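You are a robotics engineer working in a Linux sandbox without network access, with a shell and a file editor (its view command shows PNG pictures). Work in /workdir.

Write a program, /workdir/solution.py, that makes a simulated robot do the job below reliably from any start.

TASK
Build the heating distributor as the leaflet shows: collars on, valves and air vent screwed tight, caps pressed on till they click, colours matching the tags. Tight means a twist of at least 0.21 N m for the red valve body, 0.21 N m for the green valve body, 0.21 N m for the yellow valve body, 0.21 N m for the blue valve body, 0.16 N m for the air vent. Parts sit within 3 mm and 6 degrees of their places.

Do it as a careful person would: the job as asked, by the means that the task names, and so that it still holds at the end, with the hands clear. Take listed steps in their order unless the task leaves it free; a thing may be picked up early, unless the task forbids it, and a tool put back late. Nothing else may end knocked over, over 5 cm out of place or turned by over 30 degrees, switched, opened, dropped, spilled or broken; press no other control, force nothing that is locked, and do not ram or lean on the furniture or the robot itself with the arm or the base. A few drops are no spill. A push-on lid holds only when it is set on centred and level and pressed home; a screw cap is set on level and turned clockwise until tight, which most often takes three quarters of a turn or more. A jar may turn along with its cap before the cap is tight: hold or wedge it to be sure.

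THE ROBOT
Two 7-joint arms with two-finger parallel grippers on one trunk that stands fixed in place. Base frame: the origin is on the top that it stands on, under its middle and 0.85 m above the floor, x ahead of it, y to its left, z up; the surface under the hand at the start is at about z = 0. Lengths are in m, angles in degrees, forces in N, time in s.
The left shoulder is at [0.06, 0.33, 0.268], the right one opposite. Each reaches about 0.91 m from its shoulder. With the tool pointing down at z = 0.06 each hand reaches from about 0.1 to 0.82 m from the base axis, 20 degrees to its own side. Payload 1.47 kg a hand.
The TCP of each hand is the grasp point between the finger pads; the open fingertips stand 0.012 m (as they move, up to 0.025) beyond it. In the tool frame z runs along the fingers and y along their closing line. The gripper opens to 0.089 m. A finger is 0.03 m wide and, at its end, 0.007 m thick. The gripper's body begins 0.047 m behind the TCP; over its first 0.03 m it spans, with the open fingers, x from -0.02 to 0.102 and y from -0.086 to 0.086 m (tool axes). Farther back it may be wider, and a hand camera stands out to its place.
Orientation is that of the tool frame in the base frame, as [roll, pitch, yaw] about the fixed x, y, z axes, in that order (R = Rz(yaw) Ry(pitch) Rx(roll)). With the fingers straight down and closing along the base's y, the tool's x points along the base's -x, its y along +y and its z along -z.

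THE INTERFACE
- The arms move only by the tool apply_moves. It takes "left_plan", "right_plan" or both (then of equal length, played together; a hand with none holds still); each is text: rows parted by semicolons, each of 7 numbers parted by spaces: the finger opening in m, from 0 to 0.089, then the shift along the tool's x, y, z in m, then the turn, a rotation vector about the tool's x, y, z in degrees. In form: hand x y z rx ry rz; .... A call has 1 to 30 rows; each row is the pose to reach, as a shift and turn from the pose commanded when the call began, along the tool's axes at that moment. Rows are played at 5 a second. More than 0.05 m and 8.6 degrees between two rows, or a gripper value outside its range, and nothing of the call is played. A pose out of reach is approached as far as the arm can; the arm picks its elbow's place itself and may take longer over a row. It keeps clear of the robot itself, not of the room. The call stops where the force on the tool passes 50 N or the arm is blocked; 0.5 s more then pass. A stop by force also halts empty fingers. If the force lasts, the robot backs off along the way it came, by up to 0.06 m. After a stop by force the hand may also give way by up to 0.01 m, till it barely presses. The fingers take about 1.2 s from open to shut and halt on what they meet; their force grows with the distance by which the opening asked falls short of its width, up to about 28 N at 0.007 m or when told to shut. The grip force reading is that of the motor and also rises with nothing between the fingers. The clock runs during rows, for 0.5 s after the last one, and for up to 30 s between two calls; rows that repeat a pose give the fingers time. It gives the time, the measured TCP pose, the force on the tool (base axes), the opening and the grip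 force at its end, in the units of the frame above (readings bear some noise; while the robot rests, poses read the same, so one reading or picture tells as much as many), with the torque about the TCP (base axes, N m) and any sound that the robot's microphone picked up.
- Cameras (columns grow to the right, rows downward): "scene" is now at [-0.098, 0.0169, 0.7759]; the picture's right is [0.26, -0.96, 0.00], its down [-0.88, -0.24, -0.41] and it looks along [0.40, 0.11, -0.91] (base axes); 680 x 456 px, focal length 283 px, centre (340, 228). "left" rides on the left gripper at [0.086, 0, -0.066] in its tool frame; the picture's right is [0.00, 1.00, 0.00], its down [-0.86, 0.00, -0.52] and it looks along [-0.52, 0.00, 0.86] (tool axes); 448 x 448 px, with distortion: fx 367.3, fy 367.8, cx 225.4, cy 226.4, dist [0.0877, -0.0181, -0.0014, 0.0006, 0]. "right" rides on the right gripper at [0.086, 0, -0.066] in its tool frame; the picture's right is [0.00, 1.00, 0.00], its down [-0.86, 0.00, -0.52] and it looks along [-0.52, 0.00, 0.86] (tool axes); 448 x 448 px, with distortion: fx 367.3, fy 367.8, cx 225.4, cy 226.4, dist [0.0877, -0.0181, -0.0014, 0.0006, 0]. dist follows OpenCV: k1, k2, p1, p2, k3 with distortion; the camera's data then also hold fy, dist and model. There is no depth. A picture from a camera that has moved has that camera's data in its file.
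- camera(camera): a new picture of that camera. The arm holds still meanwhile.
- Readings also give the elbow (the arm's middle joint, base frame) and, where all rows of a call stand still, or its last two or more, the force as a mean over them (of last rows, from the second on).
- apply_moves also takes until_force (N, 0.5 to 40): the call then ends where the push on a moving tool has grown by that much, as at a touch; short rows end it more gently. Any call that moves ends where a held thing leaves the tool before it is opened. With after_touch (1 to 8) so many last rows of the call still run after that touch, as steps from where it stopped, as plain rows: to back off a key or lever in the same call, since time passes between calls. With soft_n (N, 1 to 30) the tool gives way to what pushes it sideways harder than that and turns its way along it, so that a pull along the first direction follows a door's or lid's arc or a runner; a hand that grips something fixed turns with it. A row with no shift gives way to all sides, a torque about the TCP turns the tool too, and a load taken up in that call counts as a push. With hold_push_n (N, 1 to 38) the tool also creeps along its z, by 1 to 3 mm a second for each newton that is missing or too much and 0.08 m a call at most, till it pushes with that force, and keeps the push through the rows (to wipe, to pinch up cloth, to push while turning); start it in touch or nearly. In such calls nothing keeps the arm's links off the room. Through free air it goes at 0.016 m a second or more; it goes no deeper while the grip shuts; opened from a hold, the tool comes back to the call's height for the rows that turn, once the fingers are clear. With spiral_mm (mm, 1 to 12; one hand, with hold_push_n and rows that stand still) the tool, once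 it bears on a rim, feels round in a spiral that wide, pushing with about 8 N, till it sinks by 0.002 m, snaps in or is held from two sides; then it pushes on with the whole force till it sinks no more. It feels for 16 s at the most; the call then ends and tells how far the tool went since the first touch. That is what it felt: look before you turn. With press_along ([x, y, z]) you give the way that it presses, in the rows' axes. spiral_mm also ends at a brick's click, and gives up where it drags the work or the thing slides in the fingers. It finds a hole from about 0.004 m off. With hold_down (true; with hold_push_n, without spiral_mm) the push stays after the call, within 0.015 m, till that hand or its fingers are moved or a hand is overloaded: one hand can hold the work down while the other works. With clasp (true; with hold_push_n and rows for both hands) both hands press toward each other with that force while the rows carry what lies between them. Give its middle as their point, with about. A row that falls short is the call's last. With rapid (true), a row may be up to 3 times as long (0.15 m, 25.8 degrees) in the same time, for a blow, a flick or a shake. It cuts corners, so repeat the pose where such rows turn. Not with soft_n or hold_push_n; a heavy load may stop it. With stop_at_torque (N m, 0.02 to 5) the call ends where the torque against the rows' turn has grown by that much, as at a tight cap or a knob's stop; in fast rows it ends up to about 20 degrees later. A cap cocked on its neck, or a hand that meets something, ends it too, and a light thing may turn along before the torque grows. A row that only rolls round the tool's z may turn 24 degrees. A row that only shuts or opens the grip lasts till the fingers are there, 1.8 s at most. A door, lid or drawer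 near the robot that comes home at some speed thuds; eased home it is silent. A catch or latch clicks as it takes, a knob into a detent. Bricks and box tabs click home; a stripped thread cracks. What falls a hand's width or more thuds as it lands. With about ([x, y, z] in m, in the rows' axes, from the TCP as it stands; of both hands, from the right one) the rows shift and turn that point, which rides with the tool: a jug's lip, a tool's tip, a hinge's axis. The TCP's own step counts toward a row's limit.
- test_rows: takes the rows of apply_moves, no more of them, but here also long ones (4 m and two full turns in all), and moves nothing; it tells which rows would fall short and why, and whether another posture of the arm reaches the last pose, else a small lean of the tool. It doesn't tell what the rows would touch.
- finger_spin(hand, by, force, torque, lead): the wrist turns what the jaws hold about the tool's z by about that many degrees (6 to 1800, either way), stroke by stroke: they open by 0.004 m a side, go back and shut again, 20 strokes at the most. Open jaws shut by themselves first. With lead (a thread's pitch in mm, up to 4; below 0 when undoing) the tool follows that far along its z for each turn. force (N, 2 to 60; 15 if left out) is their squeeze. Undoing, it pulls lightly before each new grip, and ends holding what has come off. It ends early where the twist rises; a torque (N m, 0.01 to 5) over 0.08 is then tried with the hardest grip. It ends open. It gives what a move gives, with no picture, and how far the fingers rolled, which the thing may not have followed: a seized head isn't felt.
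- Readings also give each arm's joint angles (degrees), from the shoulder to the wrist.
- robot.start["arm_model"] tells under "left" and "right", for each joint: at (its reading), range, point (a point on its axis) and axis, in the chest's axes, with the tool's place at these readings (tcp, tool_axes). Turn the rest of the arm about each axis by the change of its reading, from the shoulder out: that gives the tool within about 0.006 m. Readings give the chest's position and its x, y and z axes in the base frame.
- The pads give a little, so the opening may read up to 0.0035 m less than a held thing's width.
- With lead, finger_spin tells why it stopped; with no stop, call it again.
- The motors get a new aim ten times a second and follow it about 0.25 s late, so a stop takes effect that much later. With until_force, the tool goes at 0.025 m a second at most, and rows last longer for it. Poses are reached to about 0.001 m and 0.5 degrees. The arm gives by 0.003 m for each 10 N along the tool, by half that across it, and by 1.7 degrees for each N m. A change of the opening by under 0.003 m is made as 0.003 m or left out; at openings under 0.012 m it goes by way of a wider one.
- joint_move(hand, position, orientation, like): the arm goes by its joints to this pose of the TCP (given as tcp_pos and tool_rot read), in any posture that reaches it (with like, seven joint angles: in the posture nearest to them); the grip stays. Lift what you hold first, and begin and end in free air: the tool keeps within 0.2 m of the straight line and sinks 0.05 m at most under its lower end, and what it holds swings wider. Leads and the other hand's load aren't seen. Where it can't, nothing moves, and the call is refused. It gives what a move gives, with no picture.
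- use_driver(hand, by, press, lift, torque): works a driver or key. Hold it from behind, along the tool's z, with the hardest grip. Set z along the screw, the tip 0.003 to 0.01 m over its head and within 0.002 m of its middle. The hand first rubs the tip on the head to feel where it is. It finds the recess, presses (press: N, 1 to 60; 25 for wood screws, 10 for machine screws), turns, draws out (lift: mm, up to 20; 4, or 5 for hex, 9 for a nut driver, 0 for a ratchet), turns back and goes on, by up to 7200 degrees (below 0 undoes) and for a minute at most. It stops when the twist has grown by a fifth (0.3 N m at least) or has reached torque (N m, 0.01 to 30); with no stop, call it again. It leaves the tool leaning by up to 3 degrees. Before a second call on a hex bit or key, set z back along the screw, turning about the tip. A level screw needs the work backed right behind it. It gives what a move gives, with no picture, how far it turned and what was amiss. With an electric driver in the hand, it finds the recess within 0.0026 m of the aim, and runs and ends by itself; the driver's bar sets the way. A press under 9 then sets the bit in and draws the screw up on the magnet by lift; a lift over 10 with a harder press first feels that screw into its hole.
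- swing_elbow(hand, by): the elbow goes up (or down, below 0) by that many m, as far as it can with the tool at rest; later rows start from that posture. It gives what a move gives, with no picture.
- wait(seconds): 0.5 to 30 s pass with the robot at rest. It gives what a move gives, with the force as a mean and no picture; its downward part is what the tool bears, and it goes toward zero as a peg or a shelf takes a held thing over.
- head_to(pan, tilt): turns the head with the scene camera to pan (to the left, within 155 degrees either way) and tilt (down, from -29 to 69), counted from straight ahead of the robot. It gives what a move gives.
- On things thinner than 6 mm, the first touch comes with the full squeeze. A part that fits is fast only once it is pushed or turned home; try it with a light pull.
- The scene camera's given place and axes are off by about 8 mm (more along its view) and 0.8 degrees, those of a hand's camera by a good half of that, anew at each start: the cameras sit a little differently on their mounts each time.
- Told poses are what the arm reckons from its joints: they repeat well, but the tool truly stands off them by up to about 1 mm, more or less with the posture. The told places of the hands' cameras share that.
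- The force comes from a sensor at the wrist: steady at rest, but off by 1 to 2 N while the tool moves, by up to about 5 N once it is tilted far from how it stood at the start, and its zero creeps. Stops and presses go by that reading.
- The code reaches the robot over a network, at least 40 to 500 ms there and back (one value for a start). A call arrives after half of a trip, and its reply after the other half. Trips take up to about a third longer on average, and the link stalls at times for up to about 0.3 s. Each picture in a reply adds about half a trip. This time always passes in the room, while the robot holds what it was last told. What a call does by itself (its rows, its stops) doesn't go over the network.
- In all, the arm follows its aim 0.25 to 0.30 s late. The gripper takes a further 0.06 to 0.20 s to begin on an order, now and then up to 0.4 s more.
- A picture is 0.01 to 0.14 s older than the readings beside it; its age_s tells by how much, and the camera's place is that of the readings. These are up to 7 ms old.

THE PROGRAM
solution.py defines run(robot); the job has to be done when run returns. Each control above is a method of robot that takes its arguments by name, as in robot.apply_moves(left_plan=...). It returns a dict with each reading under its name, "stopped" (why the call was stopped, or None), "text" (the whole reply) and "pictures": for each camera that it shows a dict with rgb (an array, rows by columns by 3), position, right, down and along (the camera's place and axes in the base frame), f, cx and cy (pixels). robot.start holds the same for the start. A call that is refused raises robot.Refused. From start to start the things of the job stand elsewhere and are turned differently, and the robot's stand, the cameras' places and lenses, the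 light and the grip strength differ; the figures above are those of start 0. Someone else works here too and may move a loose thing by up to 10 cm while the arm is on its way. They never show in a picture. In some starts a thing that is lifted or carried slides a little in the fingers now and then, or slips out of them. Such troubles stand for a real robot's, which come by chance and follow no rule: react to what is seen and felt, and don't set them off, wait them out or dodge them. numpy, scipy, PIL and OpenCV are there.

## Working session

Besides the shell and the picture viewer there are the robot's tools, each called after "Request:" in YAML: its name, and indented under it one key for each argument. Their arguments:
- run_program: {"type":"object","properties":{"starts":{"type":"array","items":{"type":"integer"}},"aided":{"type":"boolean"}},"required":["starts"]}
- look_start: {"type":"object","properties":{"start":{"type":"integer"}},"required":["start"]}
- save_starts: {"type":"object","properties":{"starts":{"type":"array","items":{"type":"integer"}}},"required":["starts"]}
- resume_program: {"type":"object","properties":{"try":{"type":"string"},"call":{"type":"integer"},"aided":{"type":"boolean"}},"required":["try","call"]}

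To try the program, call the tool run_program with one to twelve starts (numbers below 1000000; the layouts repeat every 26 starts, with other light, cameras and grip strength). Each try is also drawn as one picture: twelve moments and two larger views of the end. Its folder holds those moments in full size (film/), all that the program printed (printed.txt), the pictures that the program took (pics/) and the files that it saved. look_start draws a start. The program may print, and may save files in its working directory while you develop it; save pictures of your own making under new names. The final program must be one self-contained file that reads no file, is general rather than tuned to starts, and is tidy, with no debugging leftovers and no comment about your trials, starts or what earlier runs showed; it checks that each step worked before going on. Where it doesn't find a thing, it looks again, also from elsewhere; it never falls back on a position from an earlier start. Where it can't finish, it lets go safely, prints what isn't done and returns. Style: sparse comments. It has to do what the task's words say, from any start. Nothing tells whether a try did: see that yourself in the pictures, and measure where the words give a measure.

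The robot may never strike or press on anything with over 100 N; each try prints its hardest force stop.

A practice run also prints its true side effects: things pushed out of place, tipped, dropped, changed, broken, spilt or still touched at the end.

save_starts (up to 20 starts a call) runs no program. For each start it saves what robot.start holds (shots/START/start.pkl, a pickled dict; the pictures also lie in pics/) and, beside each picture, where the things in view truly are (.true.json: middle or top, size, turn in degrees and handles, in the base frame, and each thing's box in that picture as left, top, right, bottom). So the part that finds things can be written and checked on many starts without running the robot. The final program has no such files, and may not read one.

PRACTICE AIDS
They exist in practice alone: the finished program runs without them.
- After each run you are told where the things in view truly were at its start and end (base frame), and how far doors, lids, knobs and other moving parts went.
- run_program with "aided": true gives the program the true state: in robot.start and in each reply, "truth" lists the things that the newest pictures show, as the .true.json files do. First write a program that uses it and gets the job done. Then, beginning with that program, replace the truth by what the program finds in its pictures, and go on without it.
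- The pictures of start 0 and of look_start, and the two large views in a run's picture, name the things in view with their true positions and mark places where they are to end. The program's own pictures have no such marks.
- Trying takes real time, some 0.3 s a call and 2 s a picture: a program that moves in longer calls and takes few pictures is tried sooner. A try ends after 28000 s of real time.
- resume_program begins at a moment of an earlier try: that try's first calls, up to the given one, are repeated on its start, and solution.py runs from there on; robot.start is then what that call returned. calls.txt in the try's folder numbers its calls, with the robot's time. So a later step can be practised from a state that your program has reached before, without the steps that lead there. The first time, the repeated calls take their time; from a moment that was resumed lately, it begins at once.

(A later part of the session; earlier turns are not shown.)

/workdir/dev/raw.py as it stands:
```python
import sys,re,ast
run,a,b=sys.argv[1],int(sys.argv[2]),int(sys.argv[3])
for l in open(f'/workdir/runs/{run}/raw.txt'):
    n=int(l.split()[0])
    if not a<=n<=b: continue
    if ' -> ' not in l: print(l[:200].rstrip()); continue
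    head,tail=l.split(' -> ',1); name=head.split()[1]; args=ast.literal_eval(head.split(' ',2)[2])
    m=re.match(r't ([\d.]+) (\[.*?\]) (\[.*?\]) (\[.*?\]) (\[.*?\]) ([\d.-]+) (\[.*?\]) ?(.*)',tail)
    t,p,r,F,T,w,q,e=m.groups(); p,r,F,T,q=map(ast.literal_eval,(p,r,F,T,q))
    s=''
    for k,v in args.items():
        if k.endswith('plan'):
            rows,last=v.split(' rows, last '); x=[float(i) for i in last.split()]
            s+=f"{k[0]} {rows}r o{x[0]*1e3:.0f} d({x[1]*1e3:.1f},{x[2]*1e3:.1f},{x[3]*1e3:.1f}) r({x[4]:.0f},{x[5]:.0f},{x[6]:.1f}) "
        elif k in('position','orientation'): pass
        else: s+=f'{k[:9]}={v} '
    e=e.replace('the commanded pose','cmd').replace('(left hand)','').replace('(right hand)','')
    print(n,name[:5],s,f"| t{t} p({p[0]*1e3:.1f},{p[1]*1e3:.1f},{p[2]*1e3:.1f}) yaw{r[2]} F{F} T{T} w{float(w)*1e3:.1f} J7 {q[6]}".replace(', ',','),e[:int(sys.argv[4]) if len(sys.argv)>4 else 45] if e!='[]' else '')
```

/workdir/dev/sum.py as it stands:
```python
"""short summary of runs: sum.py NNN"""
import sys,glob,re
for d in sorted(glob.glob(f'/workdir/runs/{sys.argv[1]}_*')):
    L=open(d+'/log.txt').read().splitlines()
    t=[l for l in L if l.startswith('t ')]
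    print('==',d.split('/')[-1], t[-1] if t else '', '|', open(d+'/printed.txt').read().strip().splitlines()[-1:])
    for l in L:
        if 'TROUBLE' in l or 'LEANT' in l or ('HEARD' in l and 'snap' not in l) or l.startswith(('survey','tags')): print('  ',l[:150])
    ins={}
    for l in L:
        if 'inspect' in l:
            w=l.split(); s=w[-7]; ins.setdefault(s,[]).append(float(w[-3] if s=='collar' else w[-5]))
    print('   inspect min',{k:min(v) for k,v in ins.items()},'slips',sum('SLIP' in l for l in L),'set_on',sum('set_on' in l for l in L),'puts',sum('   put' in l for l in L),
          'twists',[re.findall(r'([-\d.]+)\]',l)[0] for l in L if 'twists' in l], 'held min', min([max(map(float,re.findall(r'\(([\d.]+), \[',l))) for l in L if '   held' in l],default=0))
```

Request:
run_program:
  starts: [51,27,42,31,33,40]

```text
start 51: the program ran to its end; ended at 1133 s after 620 calls; force stops 0; side effects: none; picture: runs/028_start51/film.png
truly, at the start (base frame, m): distributor bar middle [0.352, 0.1, 0.044], turned -92.0 degrees; seal collar middle [0.24, 0.427, 0.009], turned -92.0 degrees; seal collar middle [0.222, 0.348, 0.009], turned -7.0 degrees; red valve body middle [0.32, 0.424, 0.028], turned -92.0 degrees; red valve cap middle [0.297, -0.311, 0.017], turned -172.0 degrees; green valve body middle [0.32, 0.583, 0.018], turned 154.0 degrees; green valve cap middle [0.228, -0.33, 0.017], turned -6.0 degrees; yellow valve body middle [0.293, 0.35, 0.018], turned -117.0 degrees; yellow valve cap middle [0.352, -0.324, 0.017], turned 30.0 degrees; blue valve body middle [0.35, 0.489, 0.018], turned -146.0 degrees; blue valve cap middle [0.305, -0.151, 0.017], turned 141.0 degrees; air vent middle [0.296, -0.258, 0.019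], turned 170.0 degrees; canister lever middle [0.429, -0.013, 0.062], turned to 0.0 degrees (shut 0.0, open 45.0); camping stove knob middle [0.435, -0.07, 0.05], turned to 0.0 degrees (shut 0.0, open 150.0); canister cover middle [0.598, -0.07, 0.083], turned to -0.0 degrees (shut 0.0, open 88.0); noodle pot middle [0.58, 0.115, 0.151], turned -90.0 degrees
truly, at the end (base frame, m): distributor bar middle [0.353, 0.1, 0.044], turned -91.0 degrees; seal collar middle [0.353, 0.137, 0.071], turned 64.0 degrees; seal collar middle [0.352, 0.021, 0.071], turned -130.0 degrees; seal collar middle [0.352, 0.079, 0.071], turned 56.0 degrees; red valve body middle [0.354, 0.195, 0.099], turned -109.0 degrees; red valve cap middle [0.354, 0.195, 0.123], turned -143.0 degrees; green valve body middle [0.353, 0.137, 0.099], turned 98.0 degrees; green valve cap middle [0.353, 0.137, 0.123], turned -81.0 degrees; yellow valve body middle [0.352, 0.079, 0.099], turned 150.0 degrees; yellow valve cap middle [0.352, 0.079, 0.123], turned 134.0 degrees; blue valve body middle [0.351, 0.021, 0.099], turned -165.0 degrees; blue valve cap middle [0.351, 0.021, 0.123], turned 154.0 degrees; air vent middle [0.35, -0.031, 0.094], turned -113.0 degrees; leaflet middle [0.296, -0.632, 0.133], turned -90.0 degrees; rice cooker cancel button middle [0.49, 0.501, 0.075], slid to -0.0 (shut 0.0, open 0.003); rice cooker cook button middle [0.49, 0.429, 0.075], slid to -0.0 (shut 0.0, open 0.003)
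truly, parts that move: canister lever turns from 0 (shut) to 45 (open) degrees: 0 at the start, 0 to 0 on the way, 0 at the end; camping stove knob turns from 0 (shut) to 150 (open) degrees: 0 at the start, 0 to 0 on the way, 0 at the end; canister cover turns from 0 (shut) to 88 (open) degrees: -0 at the start, -0 to -0 on the way, -0 at the end; rice cooker cancel button slides from 0 (shut) to 3 (open) mm: -0 at the start, -0 to -0 on the way, -0 at the end; rice cooker cook button slides from 0 (shut) to 3 (open) mm: -0 at the start, -0 to -0 on the way, -0 at the end; kitchen scale tare button slides from 0 (shut) to 2 (open) mm: -0 at the start, -0 to -0 on the way, -0 at the end; rice cooker lid turns from 0 (shut) to 92 (open) degrees: -0 at the start, -0 to -0 on the way, -0 at the end
The distributor is built.

start 27: the program ran to its end; ended at 1262 s after 605 calls; force stops 0; side effects: none; picture: runs/028_start27/film.png
truly, at the start (base frame, m): distributor bar middle [0.262, 0.067, 0.044], turned 48.0 degrees; seal collar middle [0.234, 0.526, 0.009], turned -73.0 degrees; seal collar middle [0.248, 0.449, 0.009], turned -77.0 degrees; seal collar middle [0.269, 0.347, 0.009], turned 73.0 degrees; seal collar middle [0.24, 0.299, 0.009], turned -91.0 degrees; red valve body middle [0.338, 0.393, 0.018], turned 68.0 degrees; red valve cap middle [0.223, -0.263, 0.017], turned 109.0 degrees; green valve body middle [0.323, 0.499, 0.028], turned -91.0 degrees; green valve cap middle [0.337, -0.334, 0.017], turned -151.0 degrees; yellow valve body middle [0.32, 0.298, 0.028], turned -91.0 degrees; yellow valve cap middle [0.287, -0.187, 0.017], turned 88.0 degrees; blue valve body middle [0.33, 0.447, 0.018], turned 111.0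 degrees; blue valve cap middle [0.29, -0.379, 0.017], turned -99.0 degrees; air vent middle [0.231, -0.175, 0.019], turned -4.0 degrees; noodle pot middle [0.58, 0.065, 0.151], turned -90.0 degrees; canister lever middle [0.429, -0.063, 0.062], turned to 0.0 degrees (shut 0.0, open 45.0)
truly, at the end (base frame, m): distributor bar middle [0.261, 0.067, 0.044], turned 48.0 degrees; seal collar middle [0.197, -0.004, 0.071], turned -164.0 degrees; seal collar middle [0.236, 0.038, 0.071], turned 105.0 degrees; seal collar middle [0.276, 0.082, 0.071], turned -43.0 degrees; red valve body middle [0.197, -0.004, 0.099], turned -14.0 degrees; red valve cap middle [0.197, -0.004, 0.123], turned 52.0 degrees; green valve body middle [0.236, 0.039, 0.099], turned -166.0 degrees; green valve cap middle [0.236, 0.039, 0.123], turned -104.0 degrees; yellow valve body middle [0.275, 0.082, 0.099], turned -133.0 degrees; yellow valve cap middle [0.275, 0.082, 0.123], turned 105.0 degrees; blue valve body middle [0.314, 0.125, 0.099], turned 91.0 degrees; blue valve cap middle [0.314, 0.125, 0.123], turned -70.0 degrees; air vent middle [0.349, 0.164, 0.094], turned 100.0 degrees; leaflet middle [0.277, -0.678, 0.133], turned -90.0 degrees; rice cooker cancel button middle [0.49, 0.451, 0.075], slid to -0.0 (shut 0.0, open 0.003); noodle block middle [0.52, -0.53, 0.041], turned -80.0 degrees
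truly, parts that move: canister lever turns from 0 (shut) to 45 (open) degrees: 0 at the start, 0 to 0 on the way, 0 at the end; camping stove knob turns from 0 (shut) to 150 (open) degrees: 0 at the start, 0 to 0 on the way, 0 at the end; rice cooker cancel button slides from 0 (shut) to 3 (open) mm: -0 at the start, -0 to -0 on the way, -0 at the end; kitchen scale tare button slides from 0 (shut) to 2 (open) mm: -0 at the start, -0 to -0 on the way, -0 at the end; rice cooker cook button slides from 0 (shut) to 3 (open) mm: -0 at the start, -0 to -0 on the way, -0 at the end; lid lock handle turns from 0 (shut) to 90 (open) degrees: 0 at the start, 0 to 0 on the way, 0 at the end; canister cover turns from 0 (shut) to 88 (open) degrees: -0 at the start, -0 to -0 on the way, -0 at the end
the air vent is not where it was; trying again
the air vent was not gripped; trying again
the air vent is not where it was; trying again
the air vent is not where it was; trying again
The distributor is built.

start 42: the program ran to its end; ended at 1062 s after 555 calls; force stops 0; side effects: none; picture: runs/028_start42/film.png
truly, at the start (base frame, m): distributor bar middle [0.255, 0.066, 0.044], turned 163.0 degrees; seal collar middle [0.248, 0.527, 0.009], turned -101.0 degrees; seal collar middle [0.228, 0.382, 0.009], turned -65.0 degrees; seal collar middle [0.21, 0.329, 0.009], turned -101.0 degrees; red valve body middle [0.301, 0.38, 0.028], turned -101.0 degrees; red valve cap middle [0.213, -0.276, 0.017], turned -80.0 degrees; green valve body middle [0.344, 0.49, 0.018], turned 119.0 degrees; green valve cap middle [0.272, -0.28, 0.017], turned 91.0 degrees; yellow valve body middle [0.308, 0.305, 0.018], turned -79.0 degrees; yellow valve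 cap middle [0.337, -0.296, 0.017], turned 42.0 degrees; blue valve body middle [0.286, 0.464, 0.018], turned 143.0 degrees; blue valve cap middle [0.311, -0.197, 0.017], turned -102.0 degrees; air vent middle [0.251, -0.134, 0.019], turned -88.0 degrees; canister lever middle [0.429, -0.013, 0.062], turned to 0.0 degrees (shut 0.0, open 45.0); camping stove knob middle [0.435, -0.07, 0.05], turned to 0.0 degrees (shut 0.0, open 150.0); canister cover middle [0.598, -0.07, 0.083], turned to -0.0 degrees (shut 0.0, open 88.0)
truly, at the end (base frame, m): distributor bar middle [0.254, 0.068, 0.044], turned 163.0 degrees; seal collar middle [0.234, 0.074, 0.071], turned -178.0 degrees; seal collar middle [0.178, 0.09, 0.071], turned 123.0 degrees; seal collar middle [0.289, 0.058, 0.071], turned -72.0 degrees; red valve body middle [0.345, 0.041, 0.099], turned -124.0 degrees; red valve cap middle [0.345, 0.041, 0.123], turned -157.0 degrees; green valve body middle [0.289, 0.057, 0.099], turned -1.0 degrees; green valve cap middle [0.289, 0.057, 0.123], turned 134.0 degrees; yellow valve body middle [0.234, 0.074, 0.099], turned 72.0 degrees; yellow valve cap middle [0.234, 0.074, 0.123], turned 56.0 degrees; blue valve body middle [0.178, 0.091, 0.099], turned 57.0 degrees; blue valve cap middle [0.178, 0.091, 0.123], turned -75.0 degrees; air vent middle [0.128, 0.106, 0.094], turned -4.0 degrees; leaflet middle [0.285, -0.627, 0.133], turned -92.0 degrees; rice cooker cancel button middle [0.49, 0.501, 0.075], slid to -0.0 (shut 0.0, open 0.003); rice cooker cook button middle [0.49, 0.429, 0.075], slid to -0.0 (shut 0.0, open 0.003)
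truly, parts that move: canister lever turns from 0 (shut) to 45 (open) degrees: 0 at the start, 0 to 0 on the way, 0 at the end; camping stove knob turns from 0 (shut) to 150 (open) degrees: 0 at the start, 0 to 0 on the way, 0 at the end; canister cover turns from 0 (shut) to 88 (open) degrees: -0 at the start, -0 to -0 on the way, -0 at the end; rice cooker cook button slides from 0 (shut) to 3 (open) mm: -0 at the start, -0 to -0 on the way, -0 at the end; rice cooker cancel button slides from 0 (shut) to 3 (open) mm: -0 at the start, -0 to -0 on the way, -0 at the end; kitchen scale tare button slides from 0 (shut) to 2 (open) mm: -0 at the start, -0 to -0 on the way, -0 at the end; rice cooker lid turns from 0 (shut) to 92 (open) degrees: -0 at the start, -0 to -0 on the way, -0 at the end
The distributor is built.

start 31: the program ran to its end; ended at 1143 s after 553 calls; force stops 0; side effects: none; picture: runs/028_start31/film.png
truly, at the start (base frame, m): distributor bar middle [0.224, 0.055, 0.044], turned 128.0 degrees; seal collar middle [0.231, 0.494, 0.009], turned -157.0 degrees; seal collar middle [0.256, 0.438, 0.009], turned -90.0 degrees; seal collar middle [0.287, 0.353, 0.009], turned 87.0 degrees; seal collar middle [0.256, 0.304, 0.009], turned -90.0 degrees; red valve body middle [0.335, 0.389, 0.018], turned -85.0 degrees; red valve cap middle [0.278, -0.321, 0.017], turned -1.0 degrees; green valve body middle [0.364, 0.516, 0.018], turned -103.0 degrees; green valve cap middle [0.265, -0.442, 0.017], turned -171.0 degrees; yellow valve body middle [0.336, 0.304, 0.028], turned -90.0 degrees; yellow valve cap middle [0.231, -0.392, 0.017], turned 56.0 degrees; blue valve body middle [0.336, 0.438, 0.028], turned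 -90.0 degrees; blue valve cap middle [0.327, -0.189, 0.017], turned 120.0 degrees; air vent middle [0.359, -0.336, 0.019], turned 124.0 degrees; canister lever middle [0.429, -0.063, 0.062], turned to 0.0 degrees (shut 0.0, open 45.0); camping stove knob middle [0.435, -0.12, 0.05], turned to 0.0 degrees (shut 0.0, open 150.0)
truly, at the end (base frame, m): distributor bar middle [0.224, 0.057, 0.044], turned 128.0 degrees; seal collar middle [0.176, 0.119, 0.071], turned 144.0 degrees; seal collar middle [0.212, 0.073, 0.071], turned -153.0 degrees; red valve body middle [0.282, -0.018, 0.099], turned 25.0 degrees; red valve cap middle [0.282, -0.018, 0.123], turned 21.0 degrees; green valve body middle [0.246, 0.028, 0.099], turned 54.0 degrees; green valve cap middle [0.246, 0.028, 0.123], turned -28.0 degrees; yellow valve body middle [0.211, 0.073, 0.099], turned -127.0 degrees; yellow valve cap middle [0.211, 0.073, 0.123], turned 1.0 degrees; blue valve body middle [0.175, 0.119, 0.099], turned -162.0 degrees; blue valve cap middle [0.175, 0.119, 0.123], turned -97.0 degrees; air vent middle [0.143, 0.16, 0.094], turned 156.0 degrees; leaflet middle [0.296, -0.682, 0.133], turned -90.0 degrees; rice cooker cancel button middle [0.49, 0.451, 0.075], slid to -0.0 (shut 0.0, open 0.003); noodle block middle [0.52, -0.53, 0.041], turned -80.0 degrees; noodle bowl middle [0.52, -0.53, 0.038], turned -161.0 degrees
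truly, parts that move: canister lever turns from 0 (shut) to 45 (open) degrees: 0 at the start, 0 to 0 on the way, 0 at the end; camping stove knob turns from 0 (shut) to 150 (open) degrees: 0 at the start, 0 to 0 on the way, 0 at the end; rice cooker cancel button slides from 0 (shut) to 3 (open) mm: -0 at the start, -0 to -0 on the way, -0 at the end; kitchen scale tare button slides from 0 (shut) to 2 (open) mm: -0 at the start, -0 to -0 on the way, -0 at the end; rice cooker cook button slides from 0 (shut) to 3 (open) mm: -0 at the start, -0 to -0 on the way, -0 at the end; canister cover turns from 0 (shut) to 88 (open) degrees: -0 at the start, -0 to -0 on the way, -0 at the end
the green valve was not gripped; trying again
The distributor is built.

start 33: the program ran to its end; ended at 1386 s after 620 calls; force stops 0; side effects: none; picture: runs/028_start33/film.png
truly, at the start (base frame, m): distributor bar middle [0.248, 0.022, 0.044], turned -32.0 degrees; seal collar middle [0.241, 0.482, 0.009], turned 7.0 degrees; seal collar middle [0.251, 0.434, 0.009], turned -91.0 degrees; seal collar middle [0.25, 0.367, 0.009], turned -91.0 degrees; seal collar middle [0.249, 0.3, 0.009], turned -91.0 degrees; red valve body middle [0.327, 0.354, 0.018], turned 135.0 degrees; red valve cap middle [0.285, -0.183, 0.017], turned -116.0 degrees; green valve body middle [0.344, 0.399, 0.018], turned -106.0 degrees; green valve cap middle [0.27, -0.259, 0.017], turned -143.0 degrees; yellow valve body middle [0.25, 0.526, 0.018], turned 86.0 degrees; yellow valve cap middle [0.205, -0.245, 0.017], turned -25.0 degrees; blue valve body middle [0.297, 0.407, 0.018], turned 90.0 degrees; blue valve cap middle [0.29, -0.393, 0.017], turned 20.0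 degrees; air vent middle [0.293, -0.341, 0.019], turned 108.0 degrees; canister lever middle [0.429, -0.063, 0.062], turned to 0.0 degrees (shut 0.0, open 45.0); camping stove knob middle [0.435, -0.12, 0.05], turned to 0.0 degrees (shut 0.0, open 150.0)
truly, at the end (base frame, m): distributor bar middle [0.247, 0.023, 0.044], turned -32.0 degrees; seal collar middle [0.314, -0.02, 0.071], turned -100.0 degrees; seal collar middle [0.265, 0.011, 0.071], turned -63.0 degrees; seal collar middle [0.216, 0.042, 0.071], turned -139.0 degrees; red valve body middle [0.166, 0.073, 0.099], turned -1.0 degrees; red valve cap middle [0.166, 0.073, 0.123], turned -103.0 degrees; green valve body middle [0.216, 0.042, 0.099], turned 31.0 degrees; green valve cap middle [0.216, 0.042, 0.123], turned -130.0 degrees; yellow valve body middle [0.265, 0.011, 0.099], turned 91.0 degrees; yellow valve cap middle [0.265, 0.011, 0.123], turned -101.0 degrees; blue valve body middle [0.314, -0.019, 0.099], turned 41.0 degrees; blue valve cap middle [0.314, -0.019, 0.123], turned 109.0 degrees; air vent middle [0.359, -0.046, 0.094], turned -65.0 degrees; leaflet middle [0.263, -0.67, 0.133], turned -91.0 degrees; rice cooker cancel button middle [0.49, 0.451, 0.075], slid to -0.0 (shut 0.0, open 0.003); noodle block middle [0.52, -0.53, 0.041], turned -80.0 degrees
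truly, parts that move: canister lever turns from 0 (shut) to 45 (open) degrees: 0 at the start, 0 to 0 on the way, 0 at the end; camping stove knob turns from 0 (shut) to 150 (open) degrees: 0 at the start, 0 to 0 on the way, 0 at the end; rice cooker cancel button slides from 0 (shut) to 3 (open) mm: -0 at the start, -0 to -0 on the way, -0 at the end; kitchen scale tare button slides from 0 (shut) to 2 (open) mm: -0 at the start, -0 to -0 on the way, -0 at the end; rice cooker cook button slides from 0 (shut) to 3 (open) mm: -0 at the start, -0 to -0 on the way, -0 at the end; rice cooker lid turns from 0 (shut) to 92 (open) degrees: -0 at the start, -0 to -0 on the way, -0 at the end
The distributor is built.

start 40: the program ran to its end; ended at 1307 s after 556 calls; force stops 0; side effects: none; picture: runs/028_start40/film.png
truly, at the start (base frame, m): distributor bar middle [0.217, -0.041, 0.044], turned 61.0 degrees; seal collar middle [0.262, 0.399, 0.009], turned -90.0 degrees; seal collar middle [0.258, 0.244, 0.009], turned 80.0 degrees; seal collar middle [0.204, 0.281, 0.009], turned 29.0 degrees; seal collar middle [0.252, 0.171, 0.009], turned -47.0 degrees; red valve body middle [0.343, 0.24, 0.018], turned -86.0 degrees; red valve cap middle [0.243, -0.368, 0.017], turned 33.0 degrees; green valve body middle [0.336, 0.374, 0.018], turned -129.0 degrees; green valve cap middle [0.23, -0.516, 0.017], turned -24.0 degrees; yellow valve body middle [0.212, 0.39, 0.018], turned 73.0 degrees; yellow valve cap middle [0.29, -0.295, 0.017], turned -111.0 degrees; blue valve body middle [0.314, 0.328, 0.028], turned -93.0 degrees; blue valve cap middle [0.32, -0.449, 0.017], turned -23.0 degrees; air vent middle [0.296, -0.391, 0.019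], turned -92.0 degrees; camping stove knob middle [0.435, -0.22, 0.05], turned to 0.0 degrees (shut 0.0, open 150.0); canister lever middle [0.429, -0.163, 0.062], turned to 0.0 degrees (shut 0.0, open 45.0)
truly, at the end (base frame, m): distributor bar middle [0.217, -0.042, 0.044], turned 61.0 degrees; seal collar middle [0.172, -0.125, 0.071], turned 1.0 degrees; seal collar middle [0.199, -0.075, 0.071], turned 127.0 degrees; seal collar middle [0.228, -0.023, 0.071], turned -88.0 degrees; seal collar middle [0.255, 0.028, 0.071], turned -76.0 degrees; red valve body middle [0.172, -0.125, 0.099], turned -139.0 degrees; red valve cap middle [0.172, -0.125, 0.123], turned 34.0 degrees; green valve body middle [0.199, -0.074, 0.099], turned 75.0 degrees; green valve cap middle [0.199, -0.074, 0.123], turned -101.0 degrees; yellow valve body middle [0.227, -0.023, 0.099], turned 60.0 degrees; yellow valve cap middle [0.227, -0.023, 0.123], turned -94.0 degrees; blue valve body middle [0.255, 0.028, 0.099], turned -117.0 degrees; blue valve cap middle [0.255, 0.028, 0.123], turned 53.0 degrees; air vent middle [0.28, 0.073, 0.094], turned -21.0 degrees; leaflet middle [0.277, -0.788, 0.133], turned -92.0 degrees; noodle block middle [0.52, -0.63, 0.041], turned -80.0 degrees
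truly, parts that move: camping stove knob turns from 0 (shut) to 150 (open) degrees: 0 at the start, 0 to 0 on the way, 0 at the end; canister lever turns from 0 (shut) to 45 (open) degrees: 0 at the start, 0 to 0 on the way, 0 at the end; kitchen scale tare button slides from 0 (shut) to 2 (open) mm: -0 at the start, -0 to -0 on the way, -0 at the end; rice cooker cook button slides from 0 (shut) to 3 (open) mm: -0 at the start, -0 to -0 on the way, -0 at the end; rice cooker cancel button slides from 0 (shut) to 3 (open) mm: -0 at the start, -0 to -0 on the way, -0 at the end; lid lock handle turns from 0 (shut) to 90 (open) degrees: 0 at the start, 0 to 0 on the way, 0 at the end; rice cooker lid turns from 0 (shut) to 92 (open) degrees: -0 at the start, -0 to -0 on the way, -0 at the end
The distributor is built.
```

```bash
cd /workdir && python3 dev/sum.py 028
```

```text
== 028_start27 t 1207.5 call 579 [2, 2, 2, 2, 2, 2, 2, 2, 2, 2, 0, 2, 2] | ['The distributor is built.']
   survey 0.72 [0.265 0.063 0.   ] 48.0 [array([ 0.275, -0.29 ,  0.   ]), array([0.285, 0.398, 0.   ])]
   tags ['red', 'green', 'yellow', 'blue'] 1.19
   TROUBLE the air vent is not where it was call 383
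   TROUBLE the air vent was not gripped call 405
   TROUBLE the air vent is not where it was call 410
   TROUBLE the air vent is not where it was call 412
   inspect min {'collar': 0.72, 'valve': 0.74, 'vent': 0.64, 'cap': 0.57} slips 1 set_on 20 puts 6 twists ['0.43', '0.37', '0.38', '0.38', '0.26'] held min 0.68
== 028_start31 t 1081.4 call 521 [2, 2, 2, 2, 2, 2, 2, 2, 2, 2, 0, 2, 2] | ['The distributor is built.']
   survey 0.77 [0.231 0.065 0.   ] 128.0 [array([ 0.297, -0.32 ,  0.   ]), array([0.304, 0.415, 0.   ])]
   tags ['red', 'green', 'yellow', 'blue'] 1.31
   TROUBLE the green valve was not gripped call 285
   inspect min {'collar': 1.0, 'valve': 0.7, 'vent': 0.72, 'cap': 0.66} slips 2 set_on 18 puts 4 twists ['0.36', '0.37', '0.39', '0.37', '0.25'] held min 0.67
== 028_start33 t 1326.2 call 593 [2, 2, 2, 2, 2, 2, 2, 2, 2, 2, 2, 2, 0] | ['The distributor is built.']
   survey 0.84 [0.24  0.023 0.   ] -32.0 [array([ 0.267, -0.282,  0.   ]), array([0.291, 0.39 , 0.   ])]
   tags ['red', 'green', 'yellow', 'blue'] 1.57
   inspect min {'collar': 0.96, 'valve': 0.69, 'vent': 0.58, 'cap': 0.6} slips 0 set_on 21 puts 7 twists ['0.41', '0.48', '0.5', '0.4', '0.28'] held min 0.66
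== 028_start40 t 1248.6 call 532 [2, 2, 2, 2, 2, 2, 2, 2, 2, 2, 0, 2, 2] | ['The distributor is built.']
   survey 0.75 [ 0.215 -0.043  0.   ] 60.0 [array([ 0.293, -0.418,  0.   ]), array([0.274, 0.294, 0.   ])]
   tags ['red', 'green', 'yellow', 'blue'] 1.35
   inspect min {'collar': 0.97, 'valve': 0.74, 'vent': 0.58, 'cap': 0.63} slips 1 set_on 14 puts 5 twists ['0.37', '0.37', '0.45', '0.45', '0.27'] held min 0.62
== 028_start42 t 1010.7 call 528 [2, 2, 2, 2, 2, 2, 2, 2, 2, 2, 2, 0, 2] | ['The distributor is built.']
   survey 0.87 [0.254 0.067 0.   ] 163.0 [array([ 0.268, -0.242,  0.   ]), array([0.268, 0.426, 0.   ])]
   tags ['red', 'green', 'yellow', 'blue'] 1.54
   inspect min {'collar': 0.99, 'valve': 0.68, 'vent': 0.6, 'cap': 0.73} slips 0 set_on 13 puts 5 twists ['0.34', '0.34', '0.37', '0.41', '0.27'] held min 0.67
== 028_start51 t 1086.0 call 592 [2, 2, 2, 2, 2, 2, 2, 2, 2, 2, 2, 0, 2] | ['The distributor is built.']
   survey 0.73 [0.352 0.102 0.   ] -91.0 [array([ 0.271, -0.248,  0.   ]), array([0.28 , 0.463, 0.   ])]
   tags ['red', 'green', 'yellow', 'blue'] 1.52
   inspect min {'collar': 0.99, 'valve': 0.69, 'vent': 0.69, 'cap': 0.68} slips 0 set_on 24 puts 7 twists ['0.46', '0.38', '0.48', '0.37', '0.26'] held min 0.55
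```

View /workdir/runs/028_start27/film.png

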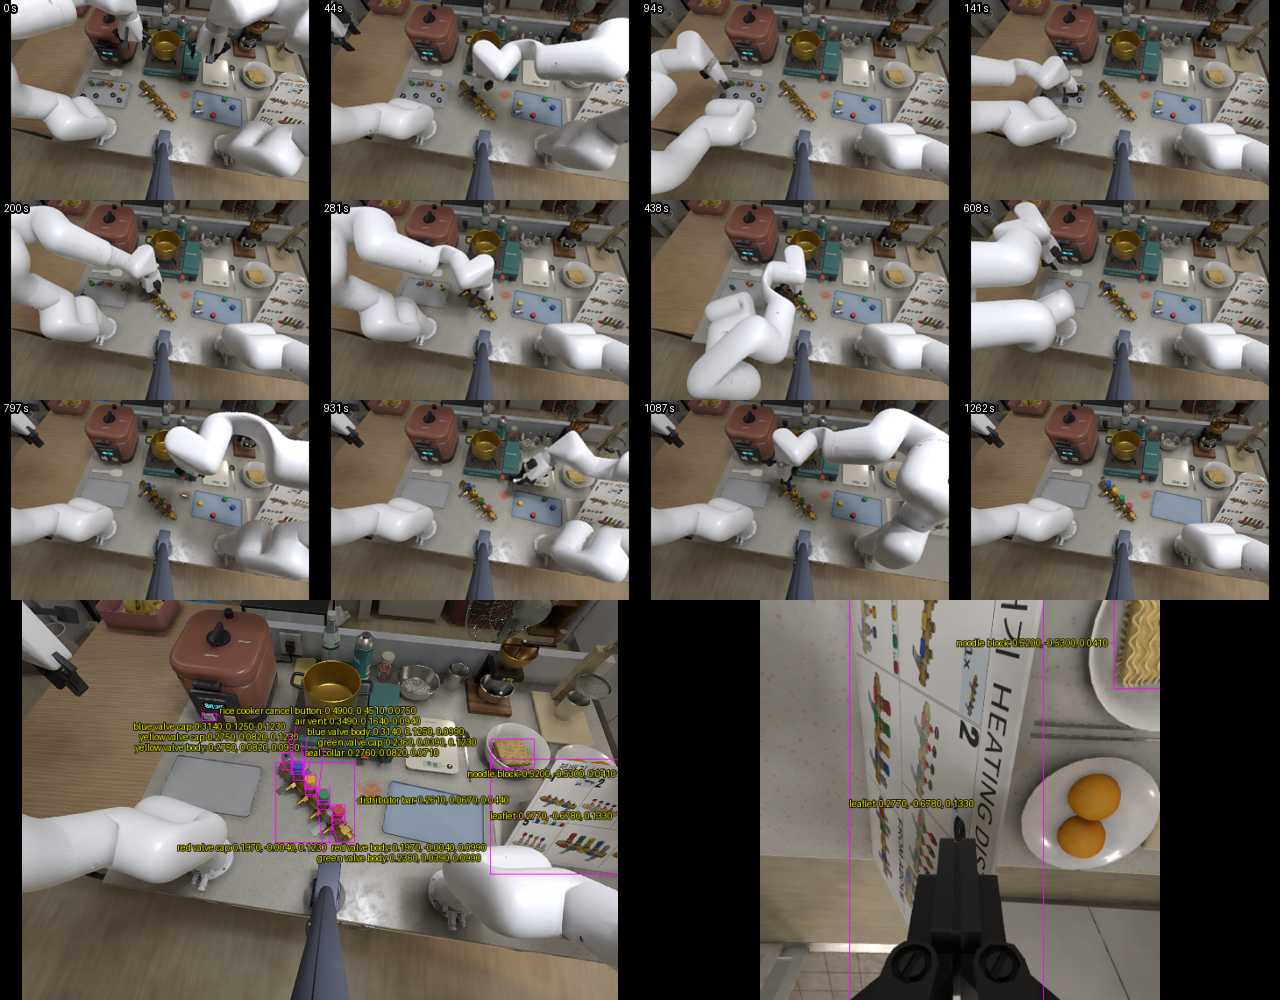

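```bash
cd /workdir && awk '/call 37[0-9] \[|call 38[0-9] \[/{f=1} f{print} /inspect air vent/{if(f)exit}' runs/028_start27/log.txt | cut -c1-220 | grep -v stroke; echo; grep -n -B6 -A8 'TROUBLE' runs/028_start31/log.txt | cut -c1-200; python3 dev/raw.py 028_start31 278 290 80
```

```text
t 790.4 call 381 [2, 2, 2, 2, 2, 2, 2, 2, 0, 0, 0, 0, 0]
   hover air vent []
TROUBLE the air vent is not where it was call 383
t 791.8 call 383 [2, 2, 2, 2, 2, 2, 2, 2, 0, 0, 0, 0, 0]
   bar [0.7  0.41 0.55] moved [-0.2  1.2]
   search [ 0.32 -0.09  0.  ] [('air vent', [0.323, -0.093, 0.015], [0.1, 1.0, -0.0], 0.5)] call 385
t 797.0 call 385 [2, 2, 2, 2, 2, 2, 2, 2, 0, 0, 0, 0, 0]
   hover air vent [(0.31, [-0.5, 0.2, 0.0])]
   grasp r r air vent [ 0.3224 -0.0924  0.0147] [ 0.14  0.99 -0.  ] toll 0 room 7.0 open 0.044 tilt 35 True
   lift 0.9
   put 90 right at [ 0.32  -0.092  0.028] tool z [-0.17  0.8  -0.57] cost 42
      down -0.3
t 841.3 call 399 [2, 2, 2, 2, 2, 2, 2, 2, 0, 0, 0, 0, 0]
   hover air vent [(0.61, [-1.7, 1.3, 0.4])]
   grasp r r air vent [ 0.3181 -0.0906  0.028 ] [0. 0. 1.] toll 0 room 7.0 open 0.044 tilt 0 False
TROUBLE the air vent was not gripped call 405
t 860.2 call 408 [2, 2, 2, 2, 2, 2, 2, 2, 0, 0, 0, 0, 0]
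   hover air vent []
TROUBLE the air vent is not where it was call 410
t 862.1 call 410 [2, 2, 2, 2, 2, 2, 2, 2, 0, 0, 0, 0, 0]
   hover air vent []
TROUBLE the air vent is not where it was call 412
t 866.2 call 412 [2, 2, 2, 2, 2, 2, 2, 2, 0, 0, 0, 0, 0]
   hover air vent [(0.27, [-0.0, 1.4, 0.0])]
   grasp r r air vent [ 0.2734 -0.0651  0.015 ] [ 0.98 -0.2   0.  ] toll 118 room 5.0 open 0.04 tilt 0 False
   lift 1.6
   put 0 right at [ 0.32  -0.092  0.015] tool z [-0.  0. -1.] cost 4
      down -0.1
t 906.2 call 428 [2, 2, 2, 2, 2, 2, 2, 2, 0, 0, 0, 0, 0]
   bar [0.77 0.47 0.6 ] moved [-0.  -0.2]
   hover air vent [(0.2, [-0.0, 0.7, 0.0])]
   grasp r r air vent [ 0.3195 -0.0914  0.0149] [ 0.31 -0.95  0.  ] toll 0 room 7.0 open 0.044 tilt 35 True
   lift 1.2
   put 90 right at [ 0.32  -0.092  0.028] tool z [-0.26  0.78 -0.58] cost 48
      down -2.2
t 950.8 call 441 [2, 2, 2, 2, 2, 2, 2, 2, 0, 0, 0, 0, 0]
   hover air vent [(0.55, [-0.8, 0.6, 0.0])]
   grasp r r air vent [ 0.3188 -0.0917  0.0258] [-0.  0.  1.] toll 0 room 7.0 open 0.044 tilt 0 False
   lift 1.3
   held air vent [(0.63, [-1.5, 1.0, -0.5, 0.2, 29.8]), (0.68, [0.0, 1.0, -2.1, -2.1, 30.5])] SLIP
   bar [0.69 0.29 0.35] moved [ 0.3 -0.3]
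   set_on air vent x 0.131 aim [0. 0.] at [ 0.2  0.1 71.2] touched True stud [0.3476 0.1645 0.    ]
      twists [-0.19, 0.22, 0.22, 0.24, 0.24, 0.26] w 0.0295
   bar [0.73 0.45 0.35] moved [-0.3 -0.2]
   inspect air vent edge 0.64 paint 0.0 dz 0.3

90-      twists [-0.02, 0.19, 0.39] w 0.0309
91-   bar [0.8  0.37 0.43] moved [-1.  -0.3]
92-   inspect red valve edge 0.7 paint 0.0 dz -0.1
93-t 576.5 call 276 [2, 2, 2, 2, 2, 0, 2, 2, 0, 0, 0, 0, 0]
94-   hover green valve [(0.67, [-0.7, 1.1, 0.0])]
95-   grasp l l green valve [0.3646 0.5174 0.0179] [-0.24 -0.97  0.  ] toll 67 room 2.6 open 0.0463 tilt 35 True
96:TROUBLE the green valve was not gripped call 285
97-t 606.4 call 288 [2, 2, 2, 2, 2, 0, 2, 2, 0, 0, 0, 0, 0]
98-   hover green valve [(0.65, [1.6, 6.3, 0.0])]
99-   grasp l l green valve [0.3663 0.5238 0.0179] [-0.22 -0.98  0.  ] toll 117 room 1.6 open 0.0393 tilt 35 True
100-   lift 1.0
101-   put 90 left at [0.32  0.14  0.024] tool z [-0.18 -0.8  -0.57] cost 24
102-      down -1.4
103-t 647.5 call 303 [2, 2, 2, 2, 2, 0, 2, 2, 0, 0, 0, 0, 0]
104-   hover green valve [(0.68, [-0.0, 0.2, 0.0])]
278 joint hand=left  | t584.5 p(365.7,516.7,215.7) yaw-103.9 F[-0.2,-0.2,0.1] T[0.04,-0.02,0.01] w41.2 J7 -128.0 
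279 joint hand=left  | t585.6 p(365.6,516.0,175.6) yaw-103.9 F[-0.1,-0.3,0.3] T[0.04,0.0,0.01] w41.2 J7 -128.2 
280 camer camera=left  | t585.6 p(365.6,516.0,175.6) yaw-103.9 F[-0.1,-0.3,0.3] T[0.04,0.0,0.01] w41.2 J7 -128.2 
281 apply l 8r o46 d(112.5,1.0,10.4) r(-0,-35,-0.1)  | t589.6 p(337.0,407.3,164.4) yaw-104.0 F[-0.2,0.3,0.0] T[-0.04,-0.01,-0.01] w46.0 J7 -79.6 
282 apply l 1r o46 d(-0.2,-0.4,-0.3) r(0,0,-0.2)  | t590.6 p(338.2,407.3,165.8) yaw-103.9 F[-0.2,0.7,0.1] T[-0.12,-0.01,-0.01] w46.0 J7 -79.8 
283 apply l 1r o46 d(0.5,0.3,0.3) r(0,0,-0.1)  | t591.8 p(337.6,407.4,165.0) yaw-103.7 F[-0.4,0.4,0.2] T[-0.08,-0.04,-0.02] w46.0 J7 -79.9 
284 apply l 17r o46 d(-0.3,0.6,149.4) r(0,0,0.0) until_for=5  | t600.0 p(357.9,490.3,42.4) yaw-103.7 F[-0.2,0.3,-0.1] T[-0.03,-0.03,0.0] w46.0 J7 -42.3 
285 apply l 1r o0 d(0.0,0.0,0.0) r(0,0,0.0)  | t602.0 p(359.0,489.9,44.8) yaw-103.6 F[-0.3,0.4,1.0] T[-0.07,-0.04,-0.02] w0.0 J7 -42.5 ['stopped in row 1 : the held thing left the tool; cmd is now the measured one']
286 apply l 1r o12 d(0.0,0.0,0.0) r(0,0,0.0)  | t603.4 p(359.1,489.9,44.7) yaw-103.6 F[0.1,0.4,-0.3] T[-0.03,0.01,0.01] w12.0 J7 -42.5 
287 apply l 3r o12 d(0.0,-0.0,-55.2) r(0,0,0.0)  | t604.8 p(350.8,459.0,89.9) yaw-103.6 F[0.1,0.8,-0.1] T[-0.09,0.02,0.0] w12.0 J7 -62.6 
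288 apply l 4r o12 d(-48.8,-0.6,-69.7) r(0,0,0.0)  | t606.4 p(350.7,459.2,175.3) yaw-103.6 F[0.2,0.3,0.3] T[-0.07,0.03,0.03] w12.0 J7 -85.6 
289 joint hand=left  | t608.5 p(364.8,517.3,175.3) yaw-103.7 F[-0.3,-0.2,0.3] T[0.03,-0.02,0.01] w12.0 J7 -127.9 
290 camer camera=left  | t608.5 p(364.8,517.3,175.3) yaw-103.7 F[-0.3,-0.2,0.3] T[0.03,-0.02,0.01] w12.0 J7 -127.9 
```

```bash
cd /workdir && grep -n 'air vent' runs/028_start27/log.txt | head -8 | cut -c1-900; python3 dev/raw.py 028_start27 372 408 90 | cut -c1-230
```

```text
5:parts [('green valve', [0.323, 0.499, 0.028], 0.44), ('blue valve', [0.329, 0.447, 0.018], 0.43), ('yellow valve', [0.318, 0.298, 0.028], 0.43), ('blue cap', [0.289, -0.379, 0.017], 0.42), ('collar', [0.248, 0.45, 0.009], 0.39), ('green cap', [0.336, -0.334, 0.017], 0.37), ('yellow cap', [0.288, -0.187, 0.017], 0.35), ('collar', [0.267, 0.348, 0.009], 0.33), ('collar', [0.239, 0.301, 0.009], 0.33), ('red cap', [0.222, -0.263, 0.017], 0.32), ('collar', [0.234, 0.527, 0.009], 0.29), ('red valve', [0.337, 0.393, 0.018], 0.21), ('air vent', [0.232, -0.175, 0.019], 0.15)]
115:   hover air vent [(0.37, [-2.0, 0.1, 0.0])]
116:   grasp r r air vent [ 0.2298 -0.1745  0.019 ] [-0.24  0.97  0.  ] toll 157 room 3.0 open 0.037 tilt 0 False
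121:   hover air vent []
122:TROUBLE the air vent is not where it was call 383
125:   search [ 0.32 -0.09  0.  ] [('air vent', [0.323, -0.093, 0.015], [0.1, 1.0, -0.0], 0.5)] call 385
127:   hover air vent [(0.31, [-0.5, 0.2, 0.0])]
128:   grasp r r air vent [ 0.3224 -0.0924  0.0147] [ 0.14  0.99 -0.  ] toll 0 room 7.0 open 0.044 tilt 35 True
372 apply r 1r o0 d(0.0,0.0,0.0) r(0,0,0.0)  | t766.5 p(232.1,-182.2,38.5) yaw104.1 F[0.2,-0.1,0.4] T[0.08,0.0,0.0] w29.5 J7 -48.5 
373 apply r 3r o0 d(-0.0,0.0,-12.0) r(0,0,0.0)  | t767.9 p(231.4,-182.9,50.0) yaw104.1 F[0.3,-0.6,-0.8] T[0.11,0.03,0.0] w29.5 J7 -48.6 
374 apply r 3r o0 d(0.0,0.0,-40.0) r(0,0,0.0)  | t769.5 p(231.3,-182.1,90.5) yaw104.1 F[0.3,-0.4,-1.0] T[0.08,0.02,0.0] w29.5 J7 -48.1 
375 apply r 5r o0 d(0.2,-0.2,-104.5) r(0,0,0.0)  | t771.4 p(231.1,-182.2,195.4) yaw104.1 F[0.2,-0.4,-0.8] T[0.09,0.02,0.0] w29.5 J7 -48.9 
376 joint hand=right  | t774.5 p(319.2,-101.1,204.4) yaw84.1 F[0.4,-0.4,-1.0] T[0.07,0.03,0.0] w29.5 J7 -35.5 
377 apply r 6r o0 d(1.0,0.7,149.9) r(0,0,0.0) until_for=6  | t782.3 p(319.5,-98.4,54.9) yaw84.0 F[0.5,-0.3,-0.9] T[0.05,0.06,0.0] w29.5 J7 -40.4 
378 apply r 14r o0 d(-1.8,-0.2,25.4) r(0,0,0.0) until_for=4  | t785.9 p(319.5,-99.9,34.2) yaw84.0 F[0.3,-0.3,0.2] T[0.07,0.03,0.01] w29.5 J7 -42.9 ["stopped in row 14 : the force on the tool changed by as much as was asked; cmd no
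379 apply r 1r o44 d(0.0,0.0,0.0) r(0,0,0.0)  | t787.3 p(319.5,-99.9,34.2) yaw84.0 F[0.4,-0.3,0.3] T[0.06,0.04,0.0] w43.5 J7 -42.9 
380 apply r 3r o44 d(0.0,0.0,-55.8) r(0,0,0.0)  | t788.8 p(319.2,-100.5,90.8) yaw84.1 F[-0.2,-0.6,0.1] T[0.13,-0.04,0.01] w43.5 J7 -38.6 
381 apply r 4r o44 d(0.4,-0.1,-84.2) r(0,0,0.0)  | t790.4 p(319.7,-100.3,174.7) yaw84.1 F[0.4,-0.1,0.1] T[0.05,0.03,0.0] w43.5 J7 -36.8 
382 joint hand=right  | t791.8 p(319.7,-91.6,175.4) yaw84.1 F[0.3,-0.5,0.1] T[0.1,0.03,0.0] w43.5 J7 -36.3 
383 camer camera=right  | t791.8 p(319.7,-91.6,175.4) yaw84.1 F[0.3,-0.5,0.1] T[0.1,0.03,0.0] w43.5 J7 -36.3 
384 joint hand=right  | t797.0 p(297.0,-74.4,300.5) yaw-35.1 F[0.5,1.2,-0.4] T[-0.16,0.03,-0.08] w43.5 J7 108.9 
385 camer camera=right  | t797.0 p(297.0,-74.4,300.5) yaw-35.1 F[0.5,1.2,-0.4] T[-0.16,0.03,-0.08] w43.5 J7 108.9 
386 joint hand=right  | t802.8 p(323.4,-92.1,175.0) yaw81.5 F[0.3,-0.5,0.2] T[0.09,0.03,0.0] w43.5 J7 -30.6 
387 camer camera=right  | t802.8 p(323.4,-92.1,175.0) yaw81.5 F[0.3,-0.5,0.2] T[0.09,0.03,0.0] w43.5 J7 -30.6 
388 apply r 7r o44 d(103.2,-2.1,9.8) r(-0,-35,-0.6)  | t806.6 p(336.0,10.1,165.2) yaw82.1 F[1.1,0.9,-0.1] T[-0.1,0.11,-0.05] w43.5 J7 -25.0 
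389 apply r 17r o44 d(0.3,0.0,163.9) r(0,0,0.0) until_for=5  | t815.5 p(323.9,-82.7,30.4) yaw82.1 F[1.2,0.9,0.3] T[-0.07,0.12,-0.06] w43.5 J7 -22.9 
390 apply r 1r o0 d(0.0,0.0,0.0) r(0,0,0.0)  | t817.1 p(323.9,-82.6,30.6) yaw82.1 F[0.8,0.6,0.8] T[-0.07,0.09,-0.04] w29.5 J7 -22.9 
391 apply r 2r o0 d(0.0,0.0,-12.0) r(0,0,0.0)  | t818.3 p(324.9,-75.3,40.3) yaw82.1 F[0.9,1.0,-1.0] T[-0.1,0.09,-0.05] w29.5 J7 -23.0 
392 apply r 4r o0 d(0.0,-0.0,-60.6) r(0,0,0.0)  | t820.0 p(329.5,-40.9,90.8) yaw82.1 F[1.1,1.1,-1.1] T[-0.11,0.1,-0.06] w29.5 J7 -23.3 
393 apply r 5r o0 d(-59.6,0.3,-85.5) r(0,0,0.0)  | t821.8 p(328.9,-41.8,194.1) yaw82.1 F[1.1,1.0,-1.1] T[-0.08,0.11,-0.05] w29.5 J7 -24.7 
394 joint hand=right  | t823.8 p(329.0,-41.8,204.9) yaw82.1 F[1.4,0.9,-1.0] T[-0.07,0.14,-0.08] w29.5 J7 -24.9 
395 joint hand=right  | t827.1 p(324.1,-107.4,205.5) yaw102.2 F[0.2,-1.3,1.1] T[-0.16,-0.07,-0.06] w29.5 J7 -117.9 
396 apply r 6r o0 d(-121.0,-0.8,84.6) r(0,0,0.0) until_for=6  | t834.0 p(322.9,-107.4,57.0) yaw102.3 F[0.1,-1.6,1.3] T[-0.16,-0.08,-0.07] w29.5 J7 -158.1 
397 apply r 13r o0 d(-20.0,0.4,13.6) r(0,0,0.0) until_for=4  | t837.4 p(323.1,-107.4,37.5) yaw102.2 F[0.2,-1.5,2.7] T[-0.15,-0.04,-0.05] w29.5 J7 -162.0 ["stopped in row 13 : the force on the tool changed by as much as was asked; 
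398 apply r 1r o44 d(0.0,0.0,0.0) r(0,0,0.0)  | t839.1 p(323.0,-107.5,37.4) yaw102.2 F[0.0,-1.4,2.4] T[-0.14,-0.09,-0.08] w43.5 J7 -162.0 
399 apply r 7r o44 d(128.9,0.0,-90.6) r(0,0,0.0)  | t841.3 p(322.9,-108.1,195.0) yaw102.2 F[0.2,-1.1,2.1] T[-0.16,-0.06,-0.06] w43.5 J7 -119.1 
400 joint hand=right  | t844.1 p(319.7,-91.1,194.9) yaw140.1 F[0.3,-0.5,0.2] T[0.09,0.02,0.0] w43.5 J7 -89.4 
401 joint hand=right  | t845.2 p(320.2,-91.5,174.7) yaw140.0 F[0.2,-0.4,0.2] T[0.08,0.01,-0.01] w43.5 J7 -89.9 
402 camer camera=right  | t845.2 p(320.2,-91.5,174.7) yaw140.0 F[0.2,-0.4,0.2] T[0.08,0.01,-0.01] w43.5 J7 -89.9 
403 apply r 1r o44 d(2.2,-0.6,9.7) r(-0,-0,0.0)  | t847.4 p(317.4,-90.3,165.1) yaw140.0 F[0.2,-0.5,-0.1] T[0.08,0.02,-0.01] w43.5 J7 -89.2 
404 apply r 16r o44 d(-0.3,-0.2,114.1) r(0,0,0.0) until_for=5  | t854.2 p(318.7,-90.4,51.2) yaw140.1 F[0.3,-0.4,0.4] T[0.07,0.03,-0.01] w43.5 J7 -95.8 
405 apply r 1r o0 d(0.0,0.0,0.0) r(0,0,0.0)  | t855.9 p(318.7,-90.4,51.3) yaw140.0 F[0.4,-0.4,0.3] T[0.08,0.04,-0.01] w0.0 J7 -95.8 
406 apply r 1r o12 d(0.0,0.0,0.0) r(0,0,0.0)  | t857.4 p(318.7,-90.4,51.3) yaw140.0 F[0.2,-0.5,0.4] T[0.09,0.02,-0.01] w12.0 J7 -95.8 
407 apply r 2r o12 d(0.0,0.0,-38.7) r(0,0,0.0)  | t858.6 p(318.0,-91.0,90.3) yaw140.1 F[0.1,-0.3,0.0] T[0.07,-0.01,-0.01] w12.0 J7 -92.2 
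408 apply r 4r o12 d(-0.3,0.4,-84.7) r(0,0,0.0)  | t860.2 p(317.6,-90.9,174.9) yaw140.1 F[0.4,-0.2,-0.1] T[0.04,0.04,-0.02] w12.0 J7 -88.8 
```

```bash
cd /workdir && ls runs/028_start27/pics | head -5; cat dev/t_caps.py | head -30; cat runs/028_start27/calls.txt | sed -n 380,386p
```

```text
000_left.json
000_left.png
000_right.json
000_right.png
000_scene.json
exec(open('/workdir/dev/lib.py').read())
ims=[]; seen=set(); rows=[]
for run in sys.argv[1:]:
  for m in metas(run):
    key=tuple(np.round(m['pic']['position'],2))
    if key in seen or m['held'] or not m['truth'] or not any('valve cap' in t['name'] and t['centre'][2]<0.03 for t in m['truth']): continue
    seen.add(key); v=view_of(run,m); b=Bench(); b.bar=Pose(*m['bar']); b.trays=[Pose(*t) for t in m['trays']]; b.seats=leaflet_seats(COLOURS)
    for s,(n,x,z,st) in zip(b.seats,m['seats']): s.z,s.state=z,st
    F=find_parts(v,list(CAPS.values()),b.floor,[b.bar(p.corners) for p in b.shape.solid],[]); F=[f for f in F if clearance(f.balls(0)[None],[b.leaflet])[0]>0]
    T=[t for t in m['truth'] or [] if 'valve cap' in t['name'] and t['centre'][2]<0.03]
    for f in F:
        t=[t for t in T if kind_of(t['name']) is f.kind and flat_distance(t['centre'],f.middle)<0.015]
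        if not t: print('FALSE',m['call'],f.kind.name,f.middle.round(3),round(f.merit,2)); ims.append(crop(v,f.middle,[(f.kind.shape,f.pose)],size=150)); continue
        t=t[0]; tilt=angle_between(f.pose.axis,Z)
        if t['tilt']>20 or abs(tilt-t['tilt'])>20: print(m['call'],f.kind.name,t['tilt'],round(tilt),f.pose.axis.round(1),'err',(1e3*(f.middle-t['centre'])).round(0),round(f.merit,2),'WRONG'*bool(abs(tilt-t['tilt'])>20))
        else: rows.append(f.merit)
    for t in T:
        c=vec(*t['centre'])
        if viewing([v],c,185) and v.shows(v.project(c+0.02*vec(X,-X,Y,-Y))).all() and not any(f.kind is kind_of(t['name']) and flat_distance(c,f.middle)<0.015 for f in F):
            print('MISS',m['call'],t['name'],t['tilt']); ims.append(crop(v,c,[],size=150))
print('upright',np.percentile(rows,(0,10,50,100)).round(2))
if ims: sheet(ims,8)
380 788.8 s apply_moves
381 790.4 s apply_moves
382 791.8 s joint_move
383 792.1 s camera
384 797.0 s joint_move
385 797.3 s camera
386 802.8 s joint_move
```

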